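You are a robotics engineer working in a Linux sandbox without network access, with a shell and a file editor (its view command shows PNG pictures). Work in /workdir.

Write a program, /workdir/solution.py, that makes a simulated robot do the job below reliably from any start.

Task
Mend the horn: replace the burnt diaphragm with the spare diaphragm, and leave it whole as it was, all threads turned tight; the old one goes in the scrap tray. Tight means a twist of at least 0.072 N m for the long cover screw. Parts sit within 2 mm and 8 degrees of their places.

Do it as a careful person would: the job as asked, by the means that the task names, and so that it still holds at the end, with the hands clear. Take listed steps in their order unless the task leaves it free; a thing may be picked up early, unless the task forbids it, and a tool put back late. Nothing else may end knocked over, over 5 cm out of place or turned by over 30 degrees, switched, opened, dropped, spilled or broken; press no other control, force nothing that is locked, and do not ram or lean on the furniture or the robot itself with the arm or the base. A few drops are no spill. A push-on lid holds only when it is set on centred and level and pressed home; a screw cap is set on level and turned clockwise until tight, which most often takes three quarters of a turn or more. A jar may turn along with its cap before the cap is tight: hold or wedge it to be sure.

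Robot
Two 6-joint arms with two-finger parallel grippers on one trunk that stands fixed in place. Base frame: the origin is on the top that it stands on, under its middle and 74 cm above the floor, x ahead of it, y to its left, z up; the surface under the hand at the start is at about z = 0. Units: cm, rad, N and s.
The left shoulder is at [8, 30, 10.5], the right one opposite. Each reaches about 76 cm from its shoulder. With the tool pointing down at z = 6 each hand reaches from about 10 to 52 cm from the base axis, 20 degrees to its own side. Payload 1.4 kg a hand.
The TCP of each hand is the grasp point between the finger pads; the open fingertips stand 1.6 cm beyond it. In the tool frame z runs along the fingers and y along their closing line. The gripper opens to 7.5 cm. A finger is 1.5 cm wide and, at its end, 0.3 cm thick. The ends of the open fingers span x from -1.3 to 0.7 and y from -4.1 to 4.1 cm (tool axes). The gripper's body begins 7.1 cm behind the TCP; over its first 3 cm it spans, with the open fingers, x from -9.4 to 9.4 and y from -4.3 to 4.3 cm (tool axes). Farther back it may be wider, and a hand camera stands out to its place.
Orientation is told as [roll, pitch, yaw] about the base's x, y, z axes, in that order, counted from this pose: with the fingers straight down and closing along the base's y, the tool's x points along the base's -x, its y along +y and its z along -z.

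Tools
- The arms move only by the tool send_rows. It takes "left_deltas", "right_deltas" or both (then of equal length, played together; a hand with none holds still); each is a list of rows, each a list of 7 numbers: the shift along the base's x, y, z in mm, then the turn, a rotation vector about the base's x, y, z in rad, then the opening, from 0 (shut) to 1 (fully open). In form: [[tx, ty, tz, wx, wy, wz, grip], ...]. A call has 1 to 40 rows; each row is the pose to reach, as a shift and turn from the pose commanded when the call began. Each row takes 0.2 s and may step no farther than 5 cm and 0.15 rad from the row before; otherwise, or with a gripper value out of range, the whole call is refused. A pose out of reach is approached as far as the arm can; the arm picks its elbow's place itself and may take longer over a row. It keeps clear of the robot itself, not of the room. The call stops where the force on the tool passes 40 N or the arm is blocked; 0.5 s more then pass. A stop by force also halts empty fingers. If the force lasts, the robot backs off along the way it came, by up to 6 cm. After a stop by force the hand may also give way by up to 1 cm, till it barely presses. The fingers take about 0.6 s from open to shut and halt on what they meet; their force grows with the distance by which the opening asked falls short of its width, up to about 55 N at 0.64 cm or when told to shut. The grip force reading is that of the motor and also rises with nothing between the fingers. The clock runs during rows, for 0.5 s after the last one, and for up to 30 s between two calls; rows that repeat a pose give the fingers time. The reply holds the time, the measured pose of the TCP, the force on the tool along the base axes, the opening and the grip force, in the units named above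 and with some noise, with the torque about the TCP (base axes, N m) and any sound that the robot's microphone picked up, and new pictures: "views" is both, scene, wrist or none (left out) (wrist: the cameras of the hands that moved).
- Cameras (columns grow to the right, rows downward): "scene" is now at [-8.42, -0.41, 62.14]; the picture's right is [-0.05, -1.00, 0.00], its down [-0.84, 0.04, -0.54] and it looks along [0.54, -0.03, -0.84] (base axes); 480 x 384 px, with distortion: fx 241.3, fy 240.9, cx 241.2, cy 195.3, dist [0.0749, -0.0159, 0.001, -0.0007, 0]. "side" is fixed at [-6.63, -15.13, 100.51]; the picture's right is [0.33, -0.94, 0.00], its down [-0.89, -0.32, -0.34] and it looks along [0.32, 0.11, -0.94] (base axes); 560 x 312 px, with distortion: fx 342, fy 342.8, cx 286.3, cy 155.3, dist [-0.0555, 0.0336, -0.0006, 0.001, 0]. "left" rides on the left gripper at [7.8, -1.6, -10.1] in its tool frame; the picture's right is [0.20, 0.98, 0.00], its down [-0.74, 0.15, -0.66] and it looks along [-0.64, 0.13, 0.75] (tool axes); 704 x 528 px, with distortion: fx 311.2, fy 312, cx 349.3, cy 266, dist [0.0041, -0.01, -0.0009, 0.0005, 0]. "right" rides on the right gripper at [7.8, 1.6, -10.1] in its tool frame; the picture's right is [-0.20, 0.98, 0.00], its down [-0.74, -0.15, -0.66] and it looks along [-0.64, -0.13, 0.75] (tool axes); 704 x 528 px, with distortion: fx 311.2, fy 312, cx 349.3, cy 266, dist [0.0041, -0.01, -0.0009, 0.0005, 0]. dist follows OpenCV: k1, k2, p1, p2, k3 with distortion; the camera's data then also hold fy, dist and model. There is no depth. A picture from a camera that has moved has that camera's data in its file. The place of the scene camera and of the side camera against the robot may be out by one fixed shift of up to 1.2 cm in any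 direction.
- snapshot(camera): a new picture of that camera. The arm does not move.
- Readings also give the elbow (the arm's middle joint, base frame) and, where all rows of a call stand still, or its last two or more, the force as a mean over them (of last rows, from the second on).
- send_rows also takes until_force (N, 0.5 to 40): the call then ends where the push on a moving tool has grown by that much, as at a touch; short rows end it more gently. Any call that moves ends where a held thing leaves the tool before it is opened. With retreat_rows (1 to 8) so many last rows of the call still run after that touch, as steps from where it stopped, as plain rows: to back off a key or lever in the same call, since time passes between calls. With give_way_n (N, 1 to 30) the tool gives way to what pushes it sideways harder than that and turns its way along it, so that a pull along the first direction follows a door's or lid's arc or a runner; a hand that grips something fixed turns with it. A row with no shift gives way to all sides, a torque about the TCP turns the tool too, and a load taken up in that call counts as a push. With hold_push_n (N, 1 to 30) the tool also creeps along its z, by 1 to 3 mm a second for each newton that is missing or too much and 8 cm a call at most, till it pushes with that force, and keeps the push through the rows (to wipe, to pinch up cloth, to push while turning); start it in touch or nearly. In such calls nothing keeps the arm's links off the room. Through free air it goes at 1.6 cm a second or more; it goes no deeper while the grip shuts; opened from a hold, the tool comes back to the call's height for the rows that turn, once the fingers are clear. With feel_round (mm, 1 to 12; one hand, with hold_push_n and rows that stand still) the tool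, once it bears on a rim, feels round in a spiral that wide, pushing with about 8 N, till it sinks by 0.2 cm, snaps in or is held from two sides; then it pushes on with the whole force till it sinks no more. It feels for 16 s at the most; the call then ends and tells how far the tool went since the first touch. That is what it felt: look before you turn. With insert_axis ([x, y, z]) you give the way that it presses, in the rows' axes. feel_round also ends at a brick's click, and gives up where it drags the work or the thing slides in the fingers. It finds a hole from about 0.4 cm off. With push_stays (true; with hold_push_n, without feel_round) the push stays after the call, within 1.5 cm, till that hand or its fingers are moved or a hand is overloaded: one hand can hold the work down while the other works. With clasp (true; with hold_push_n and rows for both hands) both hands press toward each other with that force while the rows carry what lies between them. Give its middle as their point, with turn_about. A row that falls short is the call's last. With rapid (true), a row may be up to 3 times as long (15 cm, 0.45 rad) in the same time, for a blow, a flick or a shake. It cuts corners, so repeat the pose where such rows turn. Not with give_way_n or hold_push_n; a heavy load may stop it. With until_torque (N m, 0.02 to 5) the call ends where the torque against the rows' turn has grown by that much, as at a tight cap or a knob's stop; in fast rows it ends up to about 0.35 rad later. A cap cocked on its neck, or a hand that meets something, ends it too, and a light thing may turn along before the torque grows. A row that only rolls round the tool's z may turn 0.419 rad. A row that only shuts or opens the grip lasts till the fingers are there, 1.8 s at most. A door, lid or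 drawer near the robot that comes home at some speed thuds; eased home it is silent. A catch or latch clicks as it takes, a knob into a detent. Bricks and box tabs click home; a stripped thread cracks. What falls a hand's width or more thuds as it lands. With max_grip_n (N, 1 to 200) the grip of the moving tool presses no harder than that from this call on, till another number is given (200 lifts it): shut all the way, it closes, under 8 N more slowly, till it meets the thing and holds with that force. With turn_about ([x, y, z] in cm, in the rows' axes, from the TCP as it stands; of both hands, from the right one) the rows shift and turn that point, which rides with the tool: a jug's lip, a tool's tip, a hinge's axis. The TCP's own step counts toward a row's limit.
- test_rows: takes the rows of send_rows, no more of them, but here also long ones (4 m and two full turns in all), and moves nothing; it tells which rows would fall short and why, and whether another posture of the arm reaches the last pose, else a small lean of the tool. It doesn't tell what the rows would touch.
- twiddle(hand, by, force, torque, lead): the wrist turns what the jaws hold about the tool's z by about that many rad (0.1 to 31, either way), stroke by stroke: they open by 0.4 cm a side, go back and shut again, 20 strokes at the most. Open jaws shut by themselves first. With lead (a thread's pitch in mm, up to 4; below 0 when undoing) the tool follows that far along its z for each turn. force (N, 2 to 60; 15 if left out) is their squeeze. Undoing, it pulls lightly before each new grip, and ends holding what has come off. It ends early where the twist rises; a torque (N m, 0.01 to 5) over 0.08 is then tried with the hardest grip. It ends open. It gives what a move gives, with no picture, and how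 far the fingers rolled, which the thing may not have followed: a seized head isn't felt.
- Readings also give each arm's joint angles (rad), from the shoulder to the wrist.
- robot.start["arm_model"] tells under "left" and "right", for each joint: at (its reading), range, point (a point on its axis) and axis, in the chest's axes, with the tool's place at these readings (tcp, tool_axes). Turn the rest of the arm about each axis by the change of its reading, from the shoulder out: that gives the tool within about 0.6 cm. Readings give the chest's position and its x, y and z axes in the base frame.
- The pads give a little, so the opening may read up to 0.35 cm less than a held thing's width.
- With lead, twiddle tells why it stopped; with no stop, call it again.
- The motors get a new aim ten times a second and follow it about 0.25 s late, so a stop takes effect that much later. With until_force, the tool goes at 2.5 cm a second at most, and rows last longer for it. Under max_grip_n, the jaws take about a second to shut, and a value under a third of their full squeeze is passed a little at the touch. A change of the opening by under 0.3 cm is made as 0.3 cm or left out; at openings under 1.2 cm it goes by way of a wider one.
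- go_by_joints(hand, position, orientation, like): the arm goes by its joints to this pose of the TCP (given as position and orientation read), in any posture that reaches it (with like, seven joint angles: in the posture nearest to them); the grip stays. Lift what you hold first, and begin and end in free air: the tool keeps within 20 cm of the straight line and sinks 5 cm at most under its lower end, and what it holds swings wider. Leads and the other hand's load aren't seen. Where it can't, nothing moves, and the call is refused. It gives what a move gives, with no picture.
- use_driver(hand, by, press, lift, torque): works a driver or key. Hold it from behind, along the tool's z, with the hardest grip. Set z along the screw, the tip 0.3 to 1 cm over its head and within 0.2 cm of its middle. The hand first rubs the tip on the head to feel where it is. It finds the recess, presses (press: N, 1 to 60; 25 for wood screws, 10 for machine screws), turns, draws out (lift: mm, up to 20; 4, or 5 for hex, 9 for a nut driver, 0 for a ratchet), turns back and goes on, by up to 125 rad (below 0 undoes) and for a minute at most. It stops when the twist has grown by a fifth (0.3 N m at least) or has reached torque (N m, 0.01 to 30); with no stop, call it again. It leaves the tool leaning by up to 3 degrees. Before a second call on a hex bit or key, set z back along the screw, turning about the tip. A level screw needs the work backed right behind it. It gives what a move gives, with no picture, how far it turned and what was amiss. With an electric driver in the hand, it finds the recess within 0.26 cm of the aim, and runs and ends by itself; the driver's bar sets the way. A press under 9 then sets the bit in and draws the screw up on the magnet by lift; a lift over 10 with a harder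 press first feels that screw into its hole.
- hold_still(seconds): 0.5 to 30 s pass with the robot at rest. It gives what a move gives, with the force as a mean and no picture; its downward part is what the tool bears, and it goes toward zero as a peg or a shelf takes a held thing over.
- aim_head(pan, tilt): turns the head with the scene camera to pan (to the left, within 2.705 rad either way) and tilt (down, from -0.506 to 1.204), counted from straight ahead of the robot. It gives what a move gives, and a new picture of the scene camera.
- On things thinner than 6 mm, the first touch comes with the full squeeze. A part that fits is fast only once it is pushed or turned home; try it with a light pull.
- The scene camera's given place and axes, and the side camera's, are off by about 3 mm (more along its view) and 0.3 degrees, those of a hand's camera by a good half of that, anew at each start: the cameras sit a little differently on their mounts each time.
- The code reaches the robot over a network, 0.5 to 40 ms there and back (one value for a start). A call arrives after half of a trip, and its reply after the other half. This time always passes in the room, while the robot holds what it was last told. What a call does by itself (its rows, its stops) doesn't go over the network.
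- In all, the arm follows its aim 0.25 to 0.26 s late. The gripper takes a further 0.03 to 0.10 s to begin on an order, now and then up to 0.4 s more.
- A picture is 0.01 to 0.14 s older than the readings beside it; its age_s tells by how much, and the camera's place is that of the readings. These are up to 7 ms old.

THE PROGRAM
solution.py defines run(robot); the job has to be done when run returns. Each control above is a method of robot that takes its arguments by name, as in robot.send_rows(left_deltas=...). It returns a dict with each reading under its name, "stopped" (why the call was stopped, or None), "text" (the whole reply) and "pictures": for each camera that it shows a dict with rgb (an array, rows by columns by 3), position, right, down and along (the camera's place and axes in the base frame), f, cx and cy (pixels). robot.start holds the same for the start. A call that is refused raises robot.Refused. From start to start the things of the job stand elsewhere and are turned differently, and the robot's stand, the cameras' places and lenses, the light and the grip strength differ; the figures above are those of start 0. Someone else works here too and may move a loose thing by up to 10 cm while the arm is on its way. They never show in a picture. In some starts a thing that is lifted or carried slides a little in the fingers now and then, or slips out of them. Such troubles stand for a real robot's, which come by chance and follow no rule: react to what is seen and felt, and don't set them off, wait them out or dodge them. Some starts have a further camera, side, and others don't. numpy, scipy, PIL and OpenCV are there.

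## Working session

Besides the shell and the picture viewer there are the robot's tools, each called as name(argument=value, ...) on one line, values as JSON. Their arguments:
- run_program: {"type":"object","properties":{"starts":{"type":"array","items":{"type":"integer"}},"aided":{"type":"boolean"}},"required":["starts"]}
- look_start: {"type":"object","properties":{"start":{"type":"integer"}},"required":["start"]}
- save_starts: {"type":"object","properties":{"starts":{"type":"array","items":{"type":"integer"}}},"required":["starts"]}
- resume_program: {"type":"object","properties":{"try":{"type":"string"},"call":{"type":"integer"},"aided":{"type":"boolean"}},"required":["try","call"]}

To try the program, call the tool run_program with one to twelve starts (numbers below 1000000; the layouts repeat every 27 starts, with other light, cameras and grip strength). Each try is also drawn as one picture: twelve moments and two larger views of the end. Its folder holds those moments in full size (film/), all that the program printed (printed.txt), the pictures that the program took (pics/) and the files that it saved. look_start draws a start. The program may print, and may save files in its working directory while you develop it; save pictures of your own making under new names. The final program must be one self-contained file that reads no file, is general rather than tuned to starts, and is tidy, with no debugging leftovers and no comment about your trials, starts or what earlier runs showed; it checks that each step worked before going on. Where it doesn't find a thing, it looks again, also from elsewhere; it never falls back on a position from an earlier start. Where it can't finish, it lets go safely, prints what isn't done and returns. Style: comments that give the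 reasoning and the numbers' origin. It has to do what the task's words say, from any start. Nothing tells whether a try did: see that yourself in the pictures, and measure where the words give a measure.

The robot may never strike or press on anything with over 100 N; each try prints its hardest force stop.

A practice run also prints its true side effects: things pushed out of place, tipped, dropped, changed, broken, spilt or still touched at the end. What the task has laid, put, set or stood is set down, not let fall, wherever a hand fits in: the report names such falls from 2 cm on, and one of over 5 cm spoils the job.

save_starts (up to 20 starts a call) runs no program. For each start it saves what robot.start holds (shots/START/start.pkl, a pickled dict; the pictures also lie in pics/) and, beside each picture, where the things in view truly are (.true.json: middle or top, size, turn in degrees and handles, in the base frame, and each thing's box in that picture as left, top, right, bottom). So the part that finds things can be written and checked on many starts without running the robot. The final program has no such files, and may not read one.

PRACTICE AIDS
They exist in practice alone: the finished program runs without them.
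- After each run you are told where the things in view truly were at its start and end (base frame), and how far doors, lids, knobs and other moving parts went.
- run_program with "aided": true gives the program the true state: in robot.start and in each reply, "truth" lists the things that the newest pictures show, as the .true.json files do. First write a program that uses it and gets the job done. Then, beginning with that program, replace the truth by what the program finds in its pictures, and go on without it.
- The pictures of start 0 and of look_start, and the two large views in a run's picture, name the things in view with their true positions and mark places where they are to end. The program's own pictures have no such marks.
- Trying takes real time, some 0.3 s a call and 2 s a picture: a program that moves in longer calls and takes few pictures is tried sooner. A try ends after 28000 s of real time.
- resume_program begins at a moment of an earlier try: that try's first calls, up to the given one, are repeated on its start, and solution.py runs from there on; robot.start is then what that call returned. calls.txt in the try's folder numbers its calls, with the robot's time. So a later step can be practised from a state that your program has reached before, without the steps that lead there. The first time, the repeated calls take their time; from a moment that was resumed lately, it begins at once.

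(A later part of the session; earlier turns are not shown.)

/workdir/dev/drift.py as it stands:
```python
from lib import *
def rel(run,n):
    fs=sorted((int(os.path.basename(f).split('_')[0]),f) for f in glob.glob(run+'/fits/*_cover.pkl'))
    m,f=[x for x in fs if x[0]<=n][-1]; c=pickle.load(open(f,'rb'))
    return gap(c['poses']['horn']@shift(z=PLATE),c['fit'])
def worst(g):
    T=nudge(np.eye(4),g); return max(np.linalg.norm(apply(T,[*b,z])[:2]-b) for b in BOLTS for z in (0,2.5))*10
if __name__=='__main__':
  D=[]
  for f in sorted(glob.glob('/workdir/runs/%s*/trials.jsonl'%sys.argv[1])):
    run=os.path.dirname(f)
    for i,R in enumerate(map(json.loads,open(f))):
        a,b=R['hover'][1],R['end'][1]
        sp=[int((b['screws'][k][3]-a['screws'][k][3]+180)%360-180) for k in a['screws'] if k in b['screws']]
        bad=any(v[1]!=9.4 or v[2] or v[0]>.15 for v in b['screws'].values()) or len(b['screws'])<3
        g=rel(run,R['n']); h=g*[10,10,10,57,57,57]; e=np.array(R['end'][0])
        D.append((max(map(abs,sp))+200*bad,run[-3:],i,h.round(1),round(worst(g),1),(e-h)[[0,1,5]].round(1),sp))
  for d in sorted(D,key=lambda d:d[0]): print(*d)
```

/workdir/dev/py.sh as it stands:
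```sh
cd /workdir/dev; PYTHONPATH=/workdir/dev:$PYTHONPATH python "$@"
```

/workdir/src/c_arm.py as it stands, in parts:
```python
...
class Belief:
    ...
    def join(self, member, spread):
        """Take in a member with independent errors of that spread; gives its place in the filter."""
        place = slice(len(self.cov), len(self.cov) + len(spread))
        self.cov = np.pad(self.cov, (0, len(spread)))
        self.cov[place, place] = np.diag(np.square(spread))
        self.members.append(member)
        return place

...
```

run_program(starts=[300,302,303,304,305,306,307,308,309,113,114,115], aided=true)

```text
start 300: the program ran to its end; ended at 762 s after 484 calls; force stops 0; side effects: hn drivers power is still touched; picture: runs/087_start300/film.png
truly, at the start (base frame, cm): spare diaphragm middle [44.2, -12.4, 0.8], turned 105.0 degrees; blue driver cover middle [33.2, -15.0, 9.8], turned -90.0 degrees; scrap top [33.8, 13.0, 0.4], turned -90.0 degrees; cross screwdriver middle [43.8, -44.3, 10.1], turned 4.0 degrees; way bar (green end pushed in: it drives in; red: o middle [35.4, -44.3, 10.8], slid to -0.5 (shut -0.5, open 0.5); electric cross screwdriver middle [35.5, -44.8, 15.9], turned 4.0 degrees; electric cross screwdriver shaft middle [35.4, -44.9, 5.5], turned to 0.1 degrees (shut 0.0, open 360.0); tool block middle [39.7, -44.6, 3.5], turned 4.0 degrees; speaker horn middle [32.8, -15.0, 4.2], turned -90.0 degrees; scrap tray middle [33.8, 13.0, 1.5], turned -90.0 degrees; pink packing pad middle [23.3, -33.0, 0.4], turned -90.0 degrees; leaflet middle [61.4, -22.2, 13.3], turned -88.0 degrees; spirit bottle middle [18.3, -43.0, 4.1], turned -91.0 degrees; screw block middle [21.8, 1.0, 1.3], turned -90.0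 degrees
truly, at the end (base frame, cm): spare diaphragm middle [44.2, -12.4, 0.8], turned 105.0 degrees; blue driver cover middle [33.3, -14.9, 9.8], turned -89.0 degrees; long cover screw middle [30.8, -11.4, 9.4], turned -30.0 degrees; long cover screw middle [30.8, -18.5, 9.4], turned 54.0 degrees; scrap top [33.8, 13.0, 0.4], turned -90.0 degrees; electric cross screwdriver middle [25.3, -32.2, 29.6], turned -7.0 degrees; way bar (green end pushed in: it drives in; red: o middle [25.5, -31.7, 24.5], slid to -0.5 (shut -0.5, open 0.5); electric cross screwdriver shaft middle [25.6, -32.2, 19.2], turned to 15587.4 degrees (shut 0.0, open 360.0); speaker horn middle [32.8, -15.0, 4.2], turned -90.0 degrees; screw block middle [21.8, 1.0, 1.3], turned -90.0 degrees; pink packing pad middle [23.3, -33.0, 0.4], turned -90.0 degrees; cross screwdriver middle [43.8, -44.3, 10.1], turned 4.0 degrees; spirit bottle middle [18.3, -43.0, 4.1], turned -91.0 degrees; leaflet middle [61.4, -22.2, 13.3], turned -88.0 degrees; scrap tray middle [33.8, 13.0, 1.5], turned -90.0 degrees; tool block middle [39.6, -44.6, 3.5], turned 4.0 degrees
truly, parts that move: way bar (green end pushed in: it drives in; red: o slides from -5 (shut) to 5 (open) mm: -5 at the start, -5 to -5 on the way, -5 at the end; electric cross screwdriver shaft turns from 0 (shut) to 360 (open) degrees: 0.1 at the start, 0.1 to 15587.4 on the way, 15587.4 at the end
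5 ['FAILED lost\n']

start 302: the program ran to its end; ended at 557 s after 368 calls; force stops 0; side effects: hn drivers power is still touched; picture: runs/087_start302/film.png
truly, at the start (base frame, cm): spare diaphragm middle [40.4, -26.7, 0.8], turned 146.0 degrees; blue driver cover middle [38.2, -10.0, 9.8], turned -90.0 degrees; scrap top [38.8, 18.0, 0.4], turned -90.0 degrees; cross screwdriver middle [41.0, -39.4, 10.1], turned 13.0 degrees; way bar (green end pushed in: it drives in; red: o middle [32.8, -40.7, 10.8], slid to -0.5 (shut -0.5, open 0.5); tool block middle [37.0, -40.3, 3.5], turned 13.0 degrees; electric cross screwdriver middle [32.9, -41.1, 15.9], turned 13.0 degrees; electric cross screwdriver shaft middle [32.9, -41.2, 5.5], turned to 0.1 degrees (shut 0.0, open 360.0); scrap tray middle [38.8, 18.0, 1.5], turned -90.0 degrees; pink packing pad middle [28.3, -28.0, 0.4], turned -90.0 degrees; spirit bottle middle [23.3, -38.0, 4.1], turned -91.0 degrees; speaker horn middle [37.8, -10.0, 4.2], turned -90.0 degrees; leaflet middle [63.5, -15.4, 13.3], turned -95.0 degrees; screw block middle [26.8, 6.0, 1.3], turned -90.0 degrees
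truly, at the end (base frame, cm): spare diaphragm middle [40.4, -26.7, 0.8], turned 146.0 degrees; blue driver cover middle [38.4, -10.2, 9.8], turned -89.0 degrees; long cover screw middle [42.0, -10.2, 9.4], turned 40.0 degrees; long cover screw middle [35.8, -6.6, 9.4], turned 43.0 degrees; scrap top [38.8, 18.0, 0.4], turned -90.0 degrees; electric cross screwdriver middle [24.4, -33.0, 29.5], turned -10.0 degrees; way bar (green end pushed in: it drives in; red: o middle [24.6, -32.5, 24.4], slid to -0.5 (shut -0.5, open 0.5); electric cross screwdriver shaft middle [24.7, -32.9, 19.1], turned to 14051.5 degrees (shut 0.0, open 360.0); speaker horn middle [37.9, -10.2, 4.2], turned -90.0 degrees; cross screwdriver middle [41.0, -39.4, 10.1], turned 13.0 degrees; screw block middle [26.8, 6.0, 1.3], turned -90.0 degrees; pink packing pad middle [28.3, -28.0, 0.4], turned -90.0 degrees; leaflet middle [63.5, -15.4, 13.3], turned -95.0 degrees; spirit bottle middle [23.3, -38.0, 4.1], turned -91.0 degrees; tool block middle [37.0, -40.3, 3.5], turned 13.0 degrees; scrap tray middle [38.8, 18.0, 1.5], turned -90.0 degrees
truly, parts that move: way bar (green end pushed in: it drives in; red: o slides from -5 (shut) to 5 (open) mm: -5 at the start, -5 to -5 on the way, -5 at the end; electric cross screwdriver shaft turns from 0 (shut) to 360 (open) degrees: 0.1 at the start, 0.1 to 14051.5 on the way, 14051.5 at the end
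3 ['FAILED lost\n']

start 303: the program ran to its end; ended at 1993 s after 1345 calls; force stops 0; side effects: hn drivers power is still touched; picture: runs/087_start303/film.png
truly, at the start (base frame, cm): spare diaphragm middle [25.5, -8.3, 0.8], turned 79.0 degrees; blue driver cover middle [38.2, -10.0, 9.8], turned -90.0 degrees; long cover screw middle [41.9, -10.0, 9.0], turned -90.0 degrees; long cover screw middle [35.8, -13.6, 9.0], turned -90.0 degrees; scrap top [38.8, 18.0, 0.4], turned -90.0 degrees; speaker horn middle [37.8, -10.0, 4.2], turned -90.0 degrees; way bar (green end pushed in: it drives in; red: o middle [42.6, -36.1, 10.8], slid to -0.5 (shut -0.5, open 0.5); scrap tray middle [38.8, 18.0, 1.5], turned -90.0 degrees; electric cross screwdriver middle [42.8, -36.5, 15.9], turned 26.0 degrees; cross screwdriver middle [50.3, -33.0, 10.1], turned 26.0 degrees; electric cross screwdriver shaft middle [42.8, -36.6, 5.5], turned to 0.1 degrees (shut 0.0, open 360.0); pink packing pad middle [28.3, -28.0, 0.4], turned -90.0 degrees; tool block middle [46.6, -34.8, 3.5], turned 26.0 degrees; spirit bottle middle [23.3, -38.0, 4.1], turned -91.0 degrees; screw block middle [26.8, 6.0, 1.3], turned -90.0 degrees; leaflet middle [66.8, -1.6, 13.3], turned -91.0 degrees
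truly, at the end (base frame, cm): spare diaphragm middle [25.5, -8.3, 0.8], turned 79.0 degrees; clamping ring middle [37.7, -9.9, 9.5], turned -90.0 degrees; blue driver cover middle [12.8, -7.6, 2.0], turned -116.0 degrees; long cover screw middle [16.1, -9.3, 1.7], turned -20.0 degrees; long cover screw middle [9.0, -9.7, 1.7], turned -124.0 degrees; burnt diaphragm middle [37.8, -10.0, 8.6], turned -91.0 degrees; scrap top [38.8, 18.0, 0.4], turned -90.0 degrees; electric cross screwdriver middle [24.2, -32.8, 29.3], turned -7.0 degrees; way bar (green end pushed in: it drives in; red: o middle [24.5, -32.2, 24.3], slid to -0.5 (shut -0.5, open 0.5); electric cross screwdriver shaft middle [24.6, -32.7, 18.9], turned to 13421.1 degrees (shut 0.0, open 360.0); screw block middle [26.8, 6.0, 1.3], turned -90.0 degrees; speaker horn middle [37.8, -10.0, 4.2], turned -90.0 degrees; spirit bottle middle [23.3, -38.0, 4.1], turned -91.0 degrees; pink packing pad middle [28.3, -28.0, 0.4], turned -90.0 degrees; cross screwdriver middle [50.3, -33.0, 10.1], turned 26.0 degrees; tool block middle [46.6, -34.8, 3.5], turned 26.0 degrees
truly, parts that move: way bar (green end pushed in: it drives in; red: o slides from -5 (shut) to 5 (open) mm: -5 at the start, -5 to -5 on the way, -5 at the end; electric cross screwdriver shaft turns from 0 (shut) to 360 (open) degrees: 0.1 at the start, 0.1 to 13421.1 on the way, 13421.1 at the end
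17 []

start 304: the program ran to its end; ended at 342 s after 222 calls; force stops 0; side effects: hn drivers power is still touched; picture: runs/087_start304/film.png
truly, at the start (base frame, cm): spare diaphragm middle [21.9, -14.8, 1.3], turned -164.0 degrees; blue driver cover middle [38.2, -10.0, 9.8], turned -90.0 degrees; scrap top [38.8, 18.0, 0.4], turned -90.0 degrees; electric cross screwdriver middle [44.3, -40.4, 15.9], turned 1.0 degrees; electric cross screwdriver shaft middle [44.2, -40.5, 5.5], turned to 0.1 degrees (shut 0.0, open 360.0); scrap tray middle [38.8, 18.0, 1.5], turned -90.0 degrees; tool block middle [48.5, -40.5, 3.5], turned 1.0 degrees; cross screwdriver middle [52.6, -40.4, 10.1], turned 1.0 degrees; spirit bottle middle [23.3, -38.0, 4.1], turned -91.0 degrees; speaker horn middle [37.8, -10.0, 4.2], turned -90.0 degrees; pink packing pad middle [19.3, -20.4, 0.4], turned -83.0 degrees; leaflet middle [62.8, -12.4, 13.3], turned -99.0 degrees; screw block middle [26.8, 6.0, 1.3], turned -90.0 degrees
truly, at the end (base frame, cm): spare diaphragm middle [21.9, -14.8, 1.3], turned -164.0 degrees; blue driver cover middle [38.2, -10.0, 9.8], turned -90.0 degrees; long cover screw middle [41.9, -10.0, 9.4], turned 95.0 degrees; long cover screw middle [35.7, -6.5, 9.4], turned 105.0 degrees; long cover screw middle [35.8, -13.6, 9.4], turned 83.0 degrees; scrap top [38.8, 18.0, 0.4], turned -90.0 degrees; electric cross screwdriver middle [25.5, -32.4, 29.7], turned -7.0 degrees; way bar (green end pushed in: it drives in; red: o middle [25.6, -31.9, 24.6], slid to -0.5 (shut -0.5, open 0.5); electric cross screwdriver shaft middle [25.6, -32.4, 19.3], turned to 14359.2 degrees (shut 0.0, open 360.0); speaker horn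 middle [37.8, -10.0, 4.2], turned -90.0 degrees; screw block middle [26.8, 6.0, 1.3], turned -90.0 degrees; pink packing pad middle [19.3, -20.4, 0.4], turned -83.0 degrees; leaflet middle [62.8, -12.4, 13.3], turned -99.0 degrees; spirit bottle middle [23.3, -38.0, 4.1], turned -91.0 degrees; scrap tray middle [38.8, 18.0, 1.5], turned -90.0 degrees; cross screwdriver middle [52.6, -40.4, 10.1], turned 1.0 degrees
truly, parts that move: electric cross screwdriver shaft turns from 0 (shut) to 360 (open) degrees: 0.1 at the start, 0.1 to 14359.2 on the way, 14359.2 at the end; way bar (green end pushed in: it drives in; red: o slides from -5 (shut) to 5 (open) mm: -5 at the start, -5 to -5 on the way, -5 at the end
0 ["FAILED HeldDown('a screw holds the cover"]

start 305: the program ran to its end; ended at 1849 s after 1331 calls; force stops 0; side effects: hn cover is still touched; hn drivers power is still touched; hn burnt does not stay where it was left; picture: runs/087_start305/film.png
truly, at the start (base frame, cm): spare diaphragm middle [13.0, -17.1, 0.8], turned 150.0 degrees; blue driver cover middle [33.2, -10.0, 9.8], turned -90.0 degrees; long cover screw middle [36.9, -10.0, 9.0], turned -90.0 degrees; scrap top [33.8, 18.0, 0.4], turned -90.0 degrees; way bar (green end pushed in: it drives in; red: o middle [38.1, -37.8, 10.8], slid to -0.5 (shut -0.5, open 0.5); speaker horn middle [32.8, -10.0, 4.2], turned -90.0 degrees; electric cross screwdriver middle [38.1, -38.2, 15.9], turned -3.0 degrees; scrap tray middle [33.8, 18.0, 1.5], turned -90.0 degrees; electric cross screwdriver shaft middle [38.0, -38.3, 5.5], turned to 0.1 degrees (shut 0.0, open 360.0); cross screwdriver middle [46.3, -38.9, 10.1], turned -3.0 degrees; tool block middle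 [42.2, -38.6, 3.5], turned -3.0 degrees; pink packing pad middle [23.3, -28.0, 0.4], turned -90.0 degrees; leaflet middle [56.2, -8.6, 13.3], turned -96.0 degrees; spirit bottle middle [18.3, -38.0, 4.1], turned -91.0 degrees; screw block middle [21.8, 6.0, 1.3], turned -90.0 degrees
truly, at the end (base frame, cm): spare diaphragm middle [13.0, -17.1, 0.8], turned 150.0 degrees; blue driver cover middle [33.2, -9.9, 10.5], turned -90.0 degrees; long cover screw middle [36.9, -10.0, 9.8], turned 174.0 degrees; long cover screw middle [30.7, -6.5, 9.4], turned 37.0 degrees; long cover screw middle [30.8, -13.5, 10.1], turned 84.0 degrees; scrap top [33.8, 18.0, 0.4], turned -90.0 degrees; electric cross screwdriver middle [23.9, -32.8, 27.5], turned -8.0 degrees; way bar (green end pushed in: it drives in; red: o middle [23.6, -32.2, 22.5], slid to -0.5 (shut -0.5, open 0.5); speaker horn middle [32.8, -10.0, 4.2], turned -90.0 degrees; electric cross screwdriver shaft middle [23.2, -32.5, 17.2], turned to 14287.2 degrees (shut 0.0, open 360.0); screw block middle [21.8, 6.0, 1.3], turned -90.0 degrees; leaflet middle [56.2, -8.6, 13.3], turned -96.0 degrees; pink packing pad middle [23.3, -28.0, 0.4], turned -90.0 degrees; spirit bottle middle [18.3, -38.0, 4.1], turned -91.0 degrees; cross screwdriver middle [46.3, -38.9, 10.1], turned -3.0 degrees; scrap tray middle [33.8, 18.0, 1.5], turned -90.0 degrees
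truly, parts that move: way bar (green end pushed in: it drives in; red: o slides from -5 (shut) to 5 (open) mm: -5 at the start, -5 to -5 on the way, -5 at the end; electric cross screwdriver shaft turns from 0 (shut) to 360 (open) degrees: 0.1 at the start, 0.1 to 14287.2 on the way, 14287.2 at the end
13 ['FAILED Stuck() Traceback (most recent ca']

start 306: the program ran to its end; ended at 1314 s after 897 calls; force stops 0; side effects: hn cover is still touched; hn drivers power is still touched; picture: runs/087_start306/film.png
truly, at the start (base frame, cm): spare diaphragm middle [40.1, -13.5, 0.8], turned -74.0 degrees; blue driver cover middle [28.2, -10.0, 9.8], turned -90.0 degrees; scrap top [28.8, 18.0, 0.4], turned -90.0 degrees; scrap tray middle [28.8, 18.0, 1.5], turned -90.0 degrees; electric cross screwdriver middle [25.7, -42.5, 15.9], turned -29.0 degrees; tool block middle [29.2, -44.6, 3.5], turned -29.0 degrees; leaflet middle [57.0, -12.4, 13.3], turned -87.0 degrees; speaker horn middle [27.8, -10.0, 4.2], turned -90.0 degrees; pink packing pad middle [18.3, -28.0, 0.4], turned -90.0 degrees; screw block middle [16.8, 6.0, 1.3], turned -90.0 degrees
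truly, at the end (base frame, cm): spare diaphragm middle [40.1, -13.5, 0.8], turned -74.0 degrees; clamping ring middle [28.0, -10.8, 9.7], turned -94.0 degrees; blue driver cover middle [31.4, 0.7, 14.1], turned -98.0 degrees; long cover screw middle [25.2, 5.5, 0.3], turned -86.0 degrees; long cover screw middle [28.6, -2.6, 13.9], turned -107.0 degrees; burnt diaphragm middle [28.0, -10.8, 8.8], turned -94.0 degrees; scrap top [28.8, 18.0, 0.4], turned -90.0 degrees; electric cross screwdriver middle [23.6, -33.3, 28.8], turned -9.0 degrees; way bar (green end pushed in: it drives in; red: o middle [23.6, -32.7, 23.7], slid to -0.5 (shut -0.5, open 0.5); electric cross screwdriver shaft middle [23.4, -33.2, 18.4], turned to 12345.3 degrees (shut 0.0, open 360.0); speaker horn middle [27.9, -10.2, 4.2], turned -90.0 degrees; screw block middle [16.8, 6.0, 1.3], turned -90.0 degrees; scrap tray middle [28.8, 18.0, 1.5], turned -90.0 degrees; cross screwdriver middle [32.8, -46.6, 10.1], turned -29.0 degrees; spirit bottle middle [13.3, -38.0, 4.1], turned -91.0 degrees; tool block middle [29.2, -44.6, 3.5], turned -29.0 degrees
truly, parts that move: way bar (green end pushed in: it drives in; red: o slides from -5 (shut) to 5 (open) mm: -5 at the start, -5 to -5 on the way, -5 at the end; electric cross screwdriver shaft turns from 0 (shut) to 360 (open) degrees: 0.1 at the start, 0.1 to 12345.3 on the way, 12345.3 at the end
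8 ["FAILED GiveUp('the left hand can not rea"]

start 307: the program ran to its end; ended at 724 s after 455 calls; force stops 0; side effects: hn drivers power is still touched; picture: runs/087_start307/film.png
truly, at the start (base frame, cm): spare diaphragm middle [47.8, -8.3, 0.8], turned 86.0 degrees; blue driver cover middle [33.2, -15.0, 9.8], turned -90.0 degrees; long cover screw middle [36.9, -15.0, 9.0], turned -90.0 degrees; long cover screw middle [30.8, -18.6, 9.0], turned -90.0 degrees; scrap top [33.8, 13.0, 0.4], turned -90.0 degrees; speaker horn middle [32.8, -15.0, 4.2], turned -90.0 degrees; cross screwdriver middle [45.6, -37.6, 10.1], turned 15.0 degrees; way bar (green end pushed in: it drives in; red: o middle [37.5, -39.2, 10.8], slid to -0.5 (shut -0.5, open 0.5); electric cross screwdriver middle [37.6, -39.7, 15.9], turned 15.0 degrees; tool block middle [41.7, -38.7, 3.5], turned 15.0 degrees; electric cross screwdriver shaft middle [37.6, -39.8, 5.5], turned to 0.1 degrees (shut 0.0, open 360.0); scrap tray middle [33.8, 13.0, 1.5], turned -90.0 degrees; pink packing pad middle [23.3, -33.0, 0.4], turned -90.0 degrees; leaflet middle [63.2, -15.0, 13.3], turned -90.0 degrees; spirit bottle middle [18.3, -43.0, 4.1], turned -91.0 degrees; screw block middle [21.8, 1.0, 1.3], turned -90.0 degrees
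truly, at the end (base frame, cm): spare diaphragm middle [47.8, -8.3, 0.8], turned 86.0 degrees; blue driver cover middle [34.1, -17.3, 10.4], turned -100.0 degrees; long cover screw middle [37.6, -17.9, 9.5], turned -53.0 degrees; long cover screw middle [33.0, -13.7, 12.3], turned -32.0 degrees; long cover screw middle [31.0, -20.4, 9.1], turned -174.0 degrees; burnt diaphragm middle [33.2, -16.5, 8.9], turned -97.0 degrees; scrap top [33.8, 13.0, 0.4], turned -90.0 degrees; electric cross screwdriver middle [17.9, -41.4, 26.6], turned -46.0 degrees; way bar (green end pushed in: it drives in; red: o middle [17.7, -40.5, 21.6], slid to -0.5 (shut -0.5, open 0.5); electric cross screwdriver shaft middle [16.8, -40.2, 16.3], turned to 14916.7 degrees (shut 0.0, open 360.0); speaker horn middle [32.8, -15.0, 4.2], turned -90.0 degrees; screw block middle [21.8, 1.0, 1.3], turned -90.0 degrees; spirit bottle middle [18.3, -43.0, 4.1], turned -91.0 degrees; scrap tray middle [33.8, 13.0, 1.5], turned -90.0 degrees; pink packing pad middle [23.3, -33.0, 0.4], turned -90.0 degrees; cross screwdriver middle [45.6, -37.6, 10.1], turned 15.0 degrees
truly, parts that move: way bar (green end pushed in: it drives in; red: o slides from -5 (shut) to 5 (open) mm: -5 at the start, -5 to -5 on the way, -5 at the end; electric cross screwdriver shaft turns from 0 (shut) to 360 (open) degrees: 0.1 at the start, 0.1 to 14916.7 on the way, 14916.7 at the end
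3 ["FAILED GiveUp('there is no room to move "]

start 308: the program ran to its end; ended at 1083 s after 742 calls; force stops 0; side effects: hn drivers power is still touched; picture: runs/087_start308/film.png
truly, at the start (base frame, cm): spare diaphragm middle [20.1, -10.7, 1.6], turned -167.0 degrees; blue driver cover middle [33.2, 5.0, 9.8], turned -90.0 degrees; scrap top [33.8, 33.0, 0.4], turned -90.0 degrees; scrap tray middle [33.8, 33.0, 1.5], turned -90.0 degrees; way bar (green end pushed in: it drives in; red: o middle [40.6, -23.9, 10.8], slid to -0.5 (shut -0.5, open 0.5); electric cross screwdriver middle [40.6, -24.3, 15.9], turned -12.0 degrees; electric cross screwdriver shaft middle [40.5, -24.4, 5.5], turned to 0.1 degrees (shut 0.0, open 360.0); spirit bottle middle [18.3, -23.0, 4.1], turned -91.0 degrees; tool block middle [44.6, -25.3, 3.5], turned -12.0 degrees; cross screwdriver middle [48.6, -26.2, 10.1], turned -12.0 degrees; screw block middle [21.8, 21.0, 1.3], turned -90.0 degrees; leaflet middle [57.8, 13.8, 13.3], turned -83.0 degrees; speaker horn middle [32.8, 5.0, 4.2], turned -90.0 degrees; pink packing pad middle [17.5, -12.4, 0.4], turned -121.0 degrees
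truly, at the end (base frame, cm): spare diaphragm middle [20.1, -10.7, 1.6], turned -167.0 degrees; blue driver cover middle [33.2, 5.0, 10.1], turned -90.0 degrees; long cover screw middle [30.8, 8.6, 9.4], turned 167.0 degrees; long cover screw middle [30.8, 1.5, 9.4], turned 63.0 degrees; scrap top [33.8, 33.0, 0.4], turned -90.0 degrees; electric cross screwdriver middle [25.7, -33.0, 29.7], turned -9.0 degrees; way bar (green end pushed in: it drives in; red: o middle [25.9, -32.4, 24.7], slid to -0.5 (shut -0.5, open 0.5); electric cross screwdriver shaft middle [25.9, -32.9, 19.4], turned to 14109.2 degrees (shut 0.0, open 360.0); speaker horn middle [32.8, 5.0, 4.2], turned -90.0 degrees; screw block middle [21.8, 21.0, 1.3], turned -90.0 degrees; leaflet middle [57.8, 13.8, 13.3], turned -83.0 degrees; pink packing pad middle [17.5, -12.4, 0.4], turned -121.0 degrees; cross screwdriver middle [48.6, -26.2, 10.1], turned -12.0 degrees; spirit bottle middle [18.3, -23.0, 4.1], turned -91.0 degrees; scrap tray middle [33.8, 33.0, 1.5], turned -90.0 degrees; tool block middle [44.6, -25.3, 3.5], turned -12.0 degrees
truly, parts that move: way bar (green end pushed in: it drives in; red: o slides from -5 (shut) to 5 (open) mm: -5 at the start, -5 to -5 on the way, -5 at the end; electric cross screwdriver shaft turns from 0 (shut) to 360 (open) degrees: 0.1 at the start, 0.1 to 14109.2 on the way, 14109.2 at the end
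8 ['FAILED lost\n']

start 309: the program ran to its end; ended at 1934 s after 1378 calls; force stops 0; side effects: hn drivers power is still touched; picture: runs/087_start309/film.png
truly, at the start (base frame, cm): spare diaphragm middle [15.5, 0.4, 0.8], turned 167.0 degrees; blue driver cover middle [33.2, 5.0, 9.8], turned -90.0 degrees; scrap top [33.8, 33.0, 0.4], turned -90.0 degrees; scrap tray middle [33.8, 33.0, 1.5], turned -90.0 degrees; way bar (green end pushed in: it drives in; red: o middle [37.8, -27.3, 10.8], slid to -0.5 (shut -0.5, open 0.5); electric cross screwdriver middle [37.7, -27.7, 15.9], turned -19.0 degrees; tool block middle [41.6, -29.2, 3.5], turned -19.0 degrees; cross screwdriver middle [45.4, -30.5, 10.1], turned -19.0 degrees; spirit bottle middle [18.3, -23.0, 4.1], turned -91.0 degrees; screw block middle [21.8, 21.0, 1.3], turned -90.0 degrees; speaker horn middle [32.8, 5.0, 4.2], turned -90.0 degrees; pink packing pad middle [23.3, -13.0, 0.4], turned -90.0 degrees; leaflet middle [56.9, 3.8, 13.3], turned -105.0 degrees
truly, at the end (base frame, cm): spare diaphragm middle [15.5, 0.4, 0.8], turned 167.0 degrees; clamping ring middle [33.0, 4.4, 9.7], turned -88.0 degrees; blue driver cover middle [35.2, 22.0, 2.0], turned -54.0 degrees; long cover screw middle [38.2, 24.2, 1.7], turned -6.0 degrees; long cover screw middle [31.2, 23.4, 1.7], turned -3.0 degrees; long cover screw middle [35.4, 17.6, 1.7], turned 105.0 degrees; burnt diaphragm middle [33.1, 4.3, 8.8], turned -87.0 degrees; scrap top [33.8, 33.0, 0.4], turned -90.0 degrees; electric cross screwdriver middle [25.8, -32.2, 28.3], turned -6.0 degrees; way bar (green end pushed in: it drives in; red: o middle [26.1, -31.8, 23.3], slid to -0.5 (shut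 -0.5, open 0.5); electric cross screwdriver shaft middle [26.2, -32.3, 17.9], turned to 14503.8 degrees (shut 0.0, open 360.0); scrap tray middle [33.8, 33.0, 1.5], turned -90.0 degrees; screw block middle [21.8, 21.0, 1.3], turned -90.0 degrees; speaker horn middle [32.8, 5.0, 4.2], turned -90.0 degrees; cross screwdriver middle [45.5, -30.5, 10.1], turned -19.0 degrees; leaflet middle [56.9, 3.8, 13.3], turned -105.0 degrees
truly, parts that move: way bar (green end pushed in: it drives in; red: o slides from -5 (shut) to 5 (open) mm: -5 at the start, -5 to -5 on the way, -5 at the end; electric cross screwdriver shaft turns from 0 (shut) to 360 (open) degrees: 0.1 at the start, 0.1 to 14503.8 on the way, 14503.8 at the end
13 []

start 113: the program ran to its end; ended at 1376 s after 926 calls; force stops 0; side effects: hn drivers power is still touched; picture: runs/087_start113/film.png
truly, at the start (base frame, cm): spare diaphragm middle [40.4, -26.7, 0.8], turned 146.0 degrees; blue driver cover middle [38.2, -10.0, 9.8], turned -90.0 degrees; scrap top [38.8, 18.0, 0.4], turned -90.0 degrees; cross screwdriver middle [41.0, -39.4, 10.1], turned 13.0 degrees; way bar (green end pushed in: it drives in; red: o middle [32.8, -40.7, 10.8], slid to -0.5 (shut -0.5, open 0.5); tool block middle [37.0, -40.3, 3.5], turned 13.0 degrees; electric cross screwdriver middle [32.9, -41.1, 15.9], turned 13.0 degrees; electric cross screwdriver shaft middle [32.9, -41.2, 5.5], turned to 0.1 degrees (shut 0.0, open 360.0); scrap tray middle [38.8, 18.0, 1.5], turned -90.0 degrees; pink packing pad middle [28.3, -28.0, 0.4], turned -90.0 degrees; spirit bottle middle [23.3, -38.0, 4.1], turned -91.0 degrees; speaker horn middle [37.8, -10.0, 4.2], turned -90.0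 degrees; leaflet middle [63.5, -15.4, 13.3], turned -95.0 degrees; screw block middle [26.8, 6.0, 1.3], turned -90.0 degrees
truly, at the end (base frame, cm): spare diaphragm middle [40.4, -26.7, 0.8], turned 146.0 degrees; blue driver cover middle [38.3, -10.1, 9.8], turned -90.0 degrees; long cover screw middle [41.9, -10.1, 9.4], turned -112.0 degrees; long cover screw middle [35.8, -6.5, 9.4], turned 59.0 degrees; scrap top [38.8, 18.0, 0.4], turned -90.0 degrees; electric cross screwdriver middle [24.8, -33.0, 29.3], turned -9.0 degrees; way bar (green end pushed in: it drives in; red: o middle [25.0, -32.4, 24.2], slid to -0.5 (shut -0.5, open 0.5); electric cross screwdriver shaft middle [25.0, -32.8, 18.9], turned to 13417.2 degrees (shut 0.0, open 360.0); speaker horn middle [37.8, -10.1, 4.2], turned -90.0 degrees; cross screwdriver middle [41.0, -39.4, 10.1], turned 13.0 degrees; screw block middle [26.8, 6.0, 1.3], turned -90.0 degrees; pink packing pad middle [28.3, -28.0, 0.4], turned -90.0 degrees; spirit bottle middle [23.3, -38.0, 4.1], turned -91.0 degrees; leaflet middle [63.5, -15.4, 13.3], turned -95.0 degrees; tool block middle [37.0, -40.3, 3.5], turned 13.0 degrees; scrap tray middle [38.8, 18.0, 1.5], turned -90.0 degrees
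truly, parts that move: way bar (green end pushed in: it drives in; red: o slides from -5 (shut) to 5 (open) mm: -5 at the start, -5 to -5 on the way, -5 at the end; electric cross screwdriver shaft turns from 0 (shut) to 360 (open) degrees: 0.1 at the start, 0.1 to 13417.2 on the way, 13417.2 at the end
11 ['FAILED lost\n']

start 114: the program ran to its end; ended at 1358 s after 916 calls; force stops 0; side effects: hn cover is still touched; hn drivers power is still touched; picture: runs/087_start114/film.png
truly, at the start (base frame, cm): spare diaphragm middle [25.5, -8.3, 0.8], turned 79.0 degrees; blue driver cover middle [38.2, -10.0, 9.8], turned -90.0 degrees; long cover screw middle [41.9, -10.0, 9.0], turned -90.0 degrees; long cover screw middle [35.8, -13.6, 9.0], turned -90.0 degrees; scrap top [38.8, 18.0, 0.4], turned -90.0 degrees; speaker horn middle [37.8, -10.0, 4.2], turned -90.0 degrees; way bar (green end pushed in: it drives in; red: o middle [42.6, -36.1, 10.8], slid to -0.5 (shut -0.5, open 0.5); scrap tray middle [38.8, 18.0, 1.5], turned -90.0 degrees; electric cross screwdriver middle [42.8, -36.5, 15.9], turned 26.0 degrees; cross screwdriver middle [50.3, -33.0, 10.1], turned 26.0 degrees; electric cross screwdriver shaft middle [42.8, -36.6, 5.5], turned to 0.1 degrees (shut 0.0, open 360.0); pink packing pad middle [28.3, -28.0, 0.4], turned -90.0 degrees; tool block middle [46.6, -34.8, 3.5], turned 26.0 degrees; spirit bottle middle [23.3, -38.0, 4.1], turned -91.0 degrees; screw block middle [26.8, 6.0, 1.3], turned -90.0 degrees; leaflet middle [66.8, -1.6, 13.3], turned -91.0 degrees
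truly, at the end (base frame, cm): spare diaphragm middle [24.8, -2.8, 0.8], turned 24.0 degrees; blue driver cover middle [38.1, -9.8, 10.5], turned -90.0 degrees; long cover screw middle [35.6, -6.4, 9.4], turned 152.0 degrees; long cover screw middle [35.6, -13.4, 10.1], turned -41.0 degrees; scrap top [38.8, 18.0, 0.4], turned -90.0 degrees; electric cross screwdriver middle [23.6, -32.6, 28.8], turned -7.0 degrees; way bar (green end pushed in: it drives in; red: o middle [23.5, -32.0, 23.7], slid to -0.5 (shut -0.5, open 0.5); speaker horn middle [37.7, -9.9, 4.2], turned -90.0 degrees; electric cross screwdriver shaft middle [23.3, -32.4, 18.4], turned to 14545.1 degrees (shut 0.0, open 360.0); screw block middle [26.8, 6.0, 1.3], turned -90.0 degrees; pink packing pad middle [28.3, -28.0, 0.4], turned -90.0 degrees; spirit bottle middle [23.3, -38.0, 4.1], turned -91.0 degrees; cross screwdriver middle [50.3, -33.0, 10.1], turned 26.0 degrees; tool block middle [46.6, -34.8, 3.5], turned 26.0 degrees; scrap tray middle [38.8, 18.0, 1.5], turned -90.0 degrees; leaflet middle [66.8, -1.6, 13.3], turned -91.0 degrees
truly, parts that move: way bar (green end pushed in: it drives in; red: o slides from -5 (shut) to 5 (open) mm: -5 at the start, -5 to -5 on the way, -5 at the end; electric cross screwdriver shaft turns from 0 (shut) to 360 (open) degrees: 0.1 at the start, 0.1 to 14545.1 on the way, 14545.1 at the end
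10 ['FAILED Stuck() Traceback (most recent ca']

start 115: the program ran to its end; ended at 708 s after 441 calls; force stops 0; side effects: hn drivers power is still touched; picture: runs/087_start115/film.png
truly, at the start (base frame, cm): spare diaphragm middle [21.9, -14.8, 1.3], turned -164.0 degrees; blue driver cover middle [38.2, -10.0, 9.8], turned -90.0 degrees; scrap top [38.8, 18.0, 0.4], turned -90.0 degrees; electric cross screwdriver middle [44.3, -40.4, 15.9], turned 1.0 degrees; electric cross screwdriver shaft middle [44.2, -40.5, 5.5], turned to 0.1 degrees (shut 0.0, open 360.0); scrap tray middle [38.8, 18.0, 1.5], turned -90.0 degrees; tool block middle [48.5, -40.5, 3.5], turned 1.0 degrees; cross screwdriver middle [52.6, -40.4, 10.1], turned 1.0 degrees; spirit bottle middle [23.3, -38.0, 4.1], turned -91.0 degrees; speaker horn middle [37.8, -10.0, 4.2], turned -90.0 degrees; pink packing pad middle [19.3, -20.4, 0.4], turned -83.0 degrees; leaflet middle [62.8, -12.4, 13.3], turned -99.0 degrees; screw block middle [26.8, 6.0, 1.3], turned -90.0 degrees
truly, at the end (base frame, cm): spare diaphragm middle [21.9, -14.8, 1.3], turned -164.0 degrees; blue driver cover middle [39.1, -10.2, 10.5], turned -103.0 degrees; long cover screw middle [42.7, -11.1, 10.0], turned 127.0 degrees; long cover screw middle [37.4, -6.3, 9.5], turned 94.0 degrees; long cover screw middle [35.8, -13.0, 10.5], turned -158.0 degrees; burnt diaphragm middle [38.0, -10.7, 8.9], turned -99.0 degrees; scrap top [38.8, 18.0, 0.4], turned -90.0 degrees; electric cross screwdriver middle [17.8, -42.1, 27.0], turned -49.0 degrees; way bar (green end pushed in: it drives in; red: o middle [17.4, -41.0, 22.0], slid to -0.5 (shut -0.5, open 0.5); electric cross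 screwdriver shaft middle [16.3, -40.5, 16.8], turned to 13566.5 degrees (shut 0.0, open 360.0); speaker horn middle [37.8, -10.0, 4.2], turned -90.0 degrees; screw block middle [26.8, 6.0, 1.3], turned -90.0 degrees; spirit bottle middle [23.3, -38.0, 4.1], turned -91.0 degrees; pink packing pad middle [19.3, -20.4, 0.4], turned -83.0 degrees; scrap tray middle [38.8, 18.0, 1.5], turned -90.0 degrees; leaflet middle [62.8, -12.4, 13.3], turned -99.0 degrees
truly, parts that move: electric cross screwdriver shaft turns from 0 (shut) to 360 (open) degrees: 0.1 at the start, 0.1 to 13566.5 on the way, 13566.5 at the end; way bar (green end pushed in: it drives in; red: o slides from -5 (shut) to 5 (open) mm: -5 at the start, -5 to -5 on the way, -5 at the end
3 ["FAILED GiveUp('the cover is nowhere to b"]
```

```bash
cd /workdir && cat > dev/uv.py <<'E'
from lib import *
from drift import rel
def rows(pref):
  D=[]
  for f in sorted(glob.glob('/workdir/runs/%s*/trials.jsonl'%pref)):
    run=os.path.dirname(f)
    for i,R in enumerate(map(json.loads,open(f))):
        a,b=R['hover'][1],R['end'][1]
        sp={k:int((b['screws'][k][3]-a['screws'][k][3]+180)%360-180) for k in a['screws'] if k in b['screws']}
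        g=rel(run,R['n']); h=g*[10,10,10,57,57,57]; e=np.array(R['end'][0]); Q=rot(-R.get('heading',-1.)*UP)
        bad=''.join(' !%s%s'%(k,v[:3]) for k,v in b['screws'].items() if v[1]!=9.4 or v[2] or v[0]>.17)+' LOST'*(len(b['screws'])<3)
        D.append(dict(run=run,i=i,n=R['n'],uv=(Q@h[:3]),h=h,e=e,euv=Q@e[:3],sp=sp,bad=bad,R=R))
  return D
if __name__=='__main__':
  for d in sorted(rows(sys.argv[1]),key=lambda d:d['uv'][0]):
    print(d['run'][-3:],d['n'],' '.join('%.1f'%x for x in [*d['uv'],d['h'][5]]),'>',' '.join('%.1f'%x for x in [*d['euv'],d['e'][5]]),'|',*d['sp'].values(),d['bad'].replace(', ',' '))
E
bash dev/py.sh /workdir/dev/uv.py 087
```

```text
309 436 -0.3 -0.3 9.5 0.1 > 0.0 -0.6 0.9 1.9 | 76 47  !1[0.16 9.4 5]
303 672 -0.3 0.4 8.1 0.2 > 0.5 -0.2 -0.2 -0.3 | -26 -8 
114 593 -0.2 0.7 9.3 -0.0 > 0.5 -0.2 0.0 0.5 | -40 4 
309 223 -0.1 0.0 8.7 0.2 > -0.1 -0.0 -0.2 -0.9 | 0 1 
303 606 -0.0 -0.1 8.7 0.0 > -0.2 0.1 -0.1 1.0 | -6 31 
305 429 0.0 0.3 8.6 0.1 > 0.1 0.2 1.8 0.6 | 0 0 0 
114 385 0.2 0.1 10.1 0.0 > -0.1 0.2 0.6 1.0 | 30 -1 
303 808 0.2 -0.3 7.9 -0.0 > -0.4 0.0 -0.1 -0.3 | 36 76 
306 345 0.2 0.1 9.1 -0.1 > -0.7 0.2 1.2 0.0 | 13 -29 0 
303 1160 0.3 0.6 9.2 -0.0 > 0.5 -0.7 -0.2 0.8 | -19 -5 
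300 337 0.4 -0.7 8.6 0.1 > -0.1 -0.3 -0.2 -0.5 | -8 51 -19 
303 189 0.4 0.3 9.1 0.0 > 0.1 0.2 -0.2 -0.0 | 0 0 
300 407 0.4 0.0 10.7 -0.0 > -0.2 -0.5 0.2 0.8 | -32 51 1  !0[0.45 9.5 1]
309 855 0.4 0.7 9.8 0.1 > 0.2 -0.1 1.2 0.3 | -38 -27 
308 193 0.4 0.5 8.3 0.1 > 0.2 -0.7 0.2 0.3 | 25 4 
307 365 0.5 -0.2 10.5 -0.4 > 2.8 -1.3 8.2 -0.6 | 0 0 0  !0[0.14 9.7 7] !1[0.89 11.3 12] !2[0.07 10.2 7]
309 362 0.5 -0.1 10.2 0.2 > 0.0 -0.4 -0.1 0.9 | 7 0 
305 607 0.5 0.3 10.4 0.1 > 1.2 -1.2 7.5 0.6 | -18 -10 5  !0[0.14 9.6 6] !2[0.21 10.1 6]
302 218 0.6 0.1 8.8 -0.0 > -0.6 0.1 0.1 -0.9 | -2 -1 
303 950 0.6 -0.4 11.6 -0.1 > 0.5 -0.5 -0.1 0.9 | -1 45 
302 361 0.6 -0.3 7.9 -0.0 > 0.7 0.4 0.1 1.2 | 0  LOST
300 268 0.6 0.6 7.9 0.1 > 0.4 -0.3 -0.2 -0.8 | 76 0 0 
305 361 0.6 -0.3 7.5 -0.2 > 0.1 0.1 0.0 -0.4 | -7 0 1 
309 293 0.6 -0.4 10.0 0.0 > 0.2 0.1 -0.1 -0.9 | -41 3 
309 1146 0.7 0.9 11.3 -0.0 > 1.2 -0.2 6.3 1.0 | 7 7  !0[0.14 9.7 6] !2[0.21 10.1 6]
303 399 0.7 0.4 10.0 0.0 > 0.2 -0.3 -0.1 1.2 | 1 1 
307 191 0.7 0.3 9.9 -0.1 > 0.2 -0.0 0.5 -0.8 | 3 0 11 
303 539 0.7 -0.5 9.1 -0.4 > 0.2 0.1 -0.1 1.1 | 10 69 
309 920 0.8 0.5 11.4 0.0 > -0.0 0.4 1.2 -0.4 | -2 -40 
309 680 0.8 0.4 11.1 0.1 > 1.0 0.1 6.7 1.1 | 8 5  !0[0.14 9.7 6] !2[0.16 10.1 6]
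114 243 0.8 -0.5 10.3 0.2 > 0.6 -0.1 -0.1 0.6 | -52 -56 
303 259 0.8 -0.5 8.6 0.1 > -0.3 0.5 0.2 0.4 | -2 -55 
305 196 0.8 0.6 8.1 0.1 > -0.6 0.2 0.1 -0.5 | -105 -20 -42 
302 287 0.8 -0.3 9.7 -0.0 > -1.0 0.5 2.0 -0.1 | -15 -2  !2[0.38 9.5 12]
114 731 0.8 0.2 9.4 -0.2 > -0.1 -0.2 0.9 0.1 | 0 1 
303 741 0.8 -0.1 9.9 -0.1 > -0.2 -0.9 0.0 0.5 | -1 18  !2[0.29 9.6 2]
303 1302 0.8 -0.1 9.1 0.1 > -0.1 -1.2 0.1 1.8 | 105 0  !1[0.64 10.9 43]
113 849 0.8 0.4 10.9 -0.1 > 0.1 0.8 0.1 0.4 | 11 -134  !2[0.47 9.5 2]
308 456 0.9 -0.5 8.9 0.0 > 0.6 0.0 1.6 0.7 | 5 1 
303 1019 0.9 -0.2 9.7 -0.2 > -0.1 -0.3 0.0 0.8 | 5 -1 
113 264 0.9 0.0 10.0 -0.1 > 0.0 -0.3 0.4 0.8 | -22 0 
113 412 0.9 0.1 8.5 0.0 > 0.2 -0.1 0.7 0.7 | -1 2 
114 664 0.9 -0.3 9.2 -0.1 > 0.4 -0.2 1.0 1.0 | -8 1 
114 525 0.9 0.2 9.8 0.1 > -0.3 -0.4 -0.3 1.3 | -58 0 
114 313 0.9 -0.5 8.7 -0.0 > 0.6 -0.4 1.0 0.5 | 52 -52 
306 636 1.0 0.4 9.9 -0.0 > 0.0 0.2 0.4 0.1 | 0 -11 2 
113 635 1.0 -1.3 9.0 0.2 > -0.4 -0.7 0.1 -0.6 | 101 3 
306 425 1.0 0.1 9.6 0.0 > 0.3 -0.6 0.0 1.0 | 4 -33 0 
300 478 1.0 -0.1 8.8 0.0 > -0.1 0.3 0.1 0.9 | 8 0  LOST
306 190 1.0 -0.2 9.6 -0.1 > 0.4 -0.5 0.1 0.7 | -7 -32 -9 
114 456 1.0 -0.0 8.1 0.1 > -0.5 -0.8 -0.1 -0.3 | -3 7 
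305 292 1.0 -0.0 10.1 -0.0 > 0.4 0.2 0.2 -0.4 | -1 0 1 
308 736 1.0 -0.4 8.8 -0.0 > 0.6 0.6 2.6 0.5 | 9 5  LOST
303 1090 1.0 0.3 8.6 0.2 > -0.6 0.2 0.1 0.0 | 54 -1 
114 886 1.1 -0.2 11.4 0.1 > 1.3 -1.6 6.9 -0.5 | -3 1  !0[0.1 9.7 6] !2[0.07 10.1 6]
113 491 1.1 -0.6 10.8 -0.1 > -0.3 -0.5 0.8 -0.5 | 123 0 
303 471 1.1 -0.0 8.7 0.2 > -0.1 -0.4 -0.2 -0.8 | 17 -54  !2[0.29 9.5 1]
306 563 1.1 -0.1 8.9 0.2 > 0.4 -0.1 0.0 0.8 | -3 3 1 
300 196 1.2 0.1 9.4 -0.0 > 0.3 -0.4 0.0 0.4 | 15 3 -18 
306 266 1.2 -0.3 8.9 -0.1 > 0.1 -0.2 -0.1 -0.0 | 1 -2 0 
303 327 1.2 -0.4 9.5 -0.0 > -0.0 -0.4 0.1 -0.4 | 1 25 
113 780 1.2 0.7 8.9 0.0 > 0.0 0.4 -0.1 0.9 | 29 -5 
115 330 1.2 -0.6 9.4 0.1 > 0.6 0.3 0.7 0.0 | -32 -10 
308 260 1.2 0.4 8.4 0.1 > 0.2 0.7 1.2 -0.0 | -4 7 
305 978 1.3 0.0 11.1 -0.2 > 3.3 -1.2 7.7 0.3 | 0 -108 0  !0[0.22 9.7 7] !1[0.16 9.4 5] !2[0.16 10.2 7]
305 797 1.3 -0.6 9.8 0.0 > 0.9 -1.2 7.5 0.2 | -14 -37 -1  !0[0.1 9.8 6] !2[0.07 10.1 6]
114 818 1.3 0.1 10.6 0.0 > 1.1 -1.7 7.1 -0.1 | -8 0  !0[0.0 9.7 6] !2[0.07 10.1 6]
115 255 1.3 0.5 8.8 -0.1 > -0.0 -0.4 -0.1 1.3 | 126 36 
113 919 1.4 0.2 9.6 -0.1 > -0.0 0.1 0.1 -0.1 | 0  LOST
113 197 1.4 -0.9 9.4 -0.0 > -0.1 -0.3 0.3 1.2 | 4 -21 
309 1338 1.4 -0.4 8.7 0.2 > 4.2 -1.9 6.9 -0.0 | 2 0  !0[0.22 9.8 7] !1[0.21 9.4 6] !2[0.16 10.1 7]
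113 343 1.5 0.2 11.0 -0.1 > 0.3 0.1 0.0 0.5 | -3 -108 
308 362 1.5 -0.0 9.5 -0.1 > 0.6 -0.1 1.3 0.4 | -120 -14 
306 740 1.5 -0.0 8.6 -0.8 > 1.4 -0.8 6.4 -0.7 | 1 0 0  !0[0.0 9.7 6] !2[0.21 10.1 6]
303 1231 1.5 -0.1 9.0 -0.3 > 0.4 -0.2 0.0 -0.0 | 1 10 
303 875 1.5 0.1 9.4 0.1 > -0.4 -0.3 -0.2 -0.1 | 3 23 
308 597 1.5 -0.2 11.2 -0.0 > 0.0 0.4 1.6 0.4 | 107 -33 
308 665 1.6 -0.2 10.6 -0.0 > 0.3 0.4 1.5 0.4 | -66 -1 
115 187 1.6 -0.2 10.1 -0.2 > 0.4 0.2 0.0 0.6 | 118 -8 
305 1300 1.6 -0.1 10.3 -0.1 > 1.0 -1.0 7.1 0.7 | -2 -64 1  !0[0.0 9.7 6] !2[0.07 10.1 6]
113 707 1.8 -0.1 10.8 -0.0 > -0.4 -0.1 0.1 -0.5 | 1 0 
305 515 1.8 -1.1 9.5 0.1 > 3.8 -2.6 7.5 -1.2 | 4 -1  !0[0.4 9.8 7] !1[0.16 9.4 6] !2[0.21 10.2 7]
308 530 1.8 -0.2 10.0 0.0 > 0.1 0.5 1.5 0.2 | 5 -34 
309 503 1.8 0.6 11.3 0.2 > 1.7 -0.2 6.6 2.2 | -11 5  !0[0.14 9.6 8] !1[0.07 9.4 2] !2[0.16 10.2 8]
113 557 1.8 -0.2 11.5 0.2 > -0.4 -0.4 1.0 0.2 | 15 5 
306 497 1.9 -0.0 9.0 -0.1 > 0.0 0.2 -0.1 0.4 | 0 0 0 
309 613 1.9 -0.2 9.8 -0.0 > 0.5 -0.3 1.1 0.5 | -33 11 
307 262 1.9 -0.2 8.7 -2.5 > -0.8 -0.5 2.8 3.4 | 42 -10  !0[0.32 9.5 4] !1[0.45 9.5 9]
309 1025 2.0 -0.4 9.9 0.3 > 4.1 -1.6 7.1 -0.1 | 4 0  !0[0.32 9.8 7] !1[0.21 9.4 6] !2[0.16 10.2 7]
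305 1108 2.1 -0.3 10.2 0.0 > 1.1 -1.9 7.4 -0.9 | 2 7 -2  !0[0.14 9.7 6] !2[0.26 10.1 6]
305 865 2.1 0.2 11.1 0.1 > 4.0 -1.7 7.6 0.8 | 0 -4 1  !0[0.22 9.8 7] !1[0.16 9.4 6] !2[0.21 10.2 7]
309 753 2.3 -0.2 10.2 0.2 > 3.4 -0.7 7.3 0.1 | 44 0  !0[0.28 9.7 7] !1[0.26 9.5 7] !2[0.21 10.2 7]
305 1214 2.4 -0.4 10.4 -0.2 > 4.8 -1.6 7.7 -2.6 | -13 26 -1  !0[0.63 9.8 5] !1[0.38 9.7 7] !2[0.16 10.2 7]
305 712 2.7 -1.0 10.1 0.1 > 3.3 -2.4 7.5 -0.3 | 0 -2 -2  !0[0.32 9.7 7] !1[0.16 9.4 6] !2[0.16 10.2 7]
```

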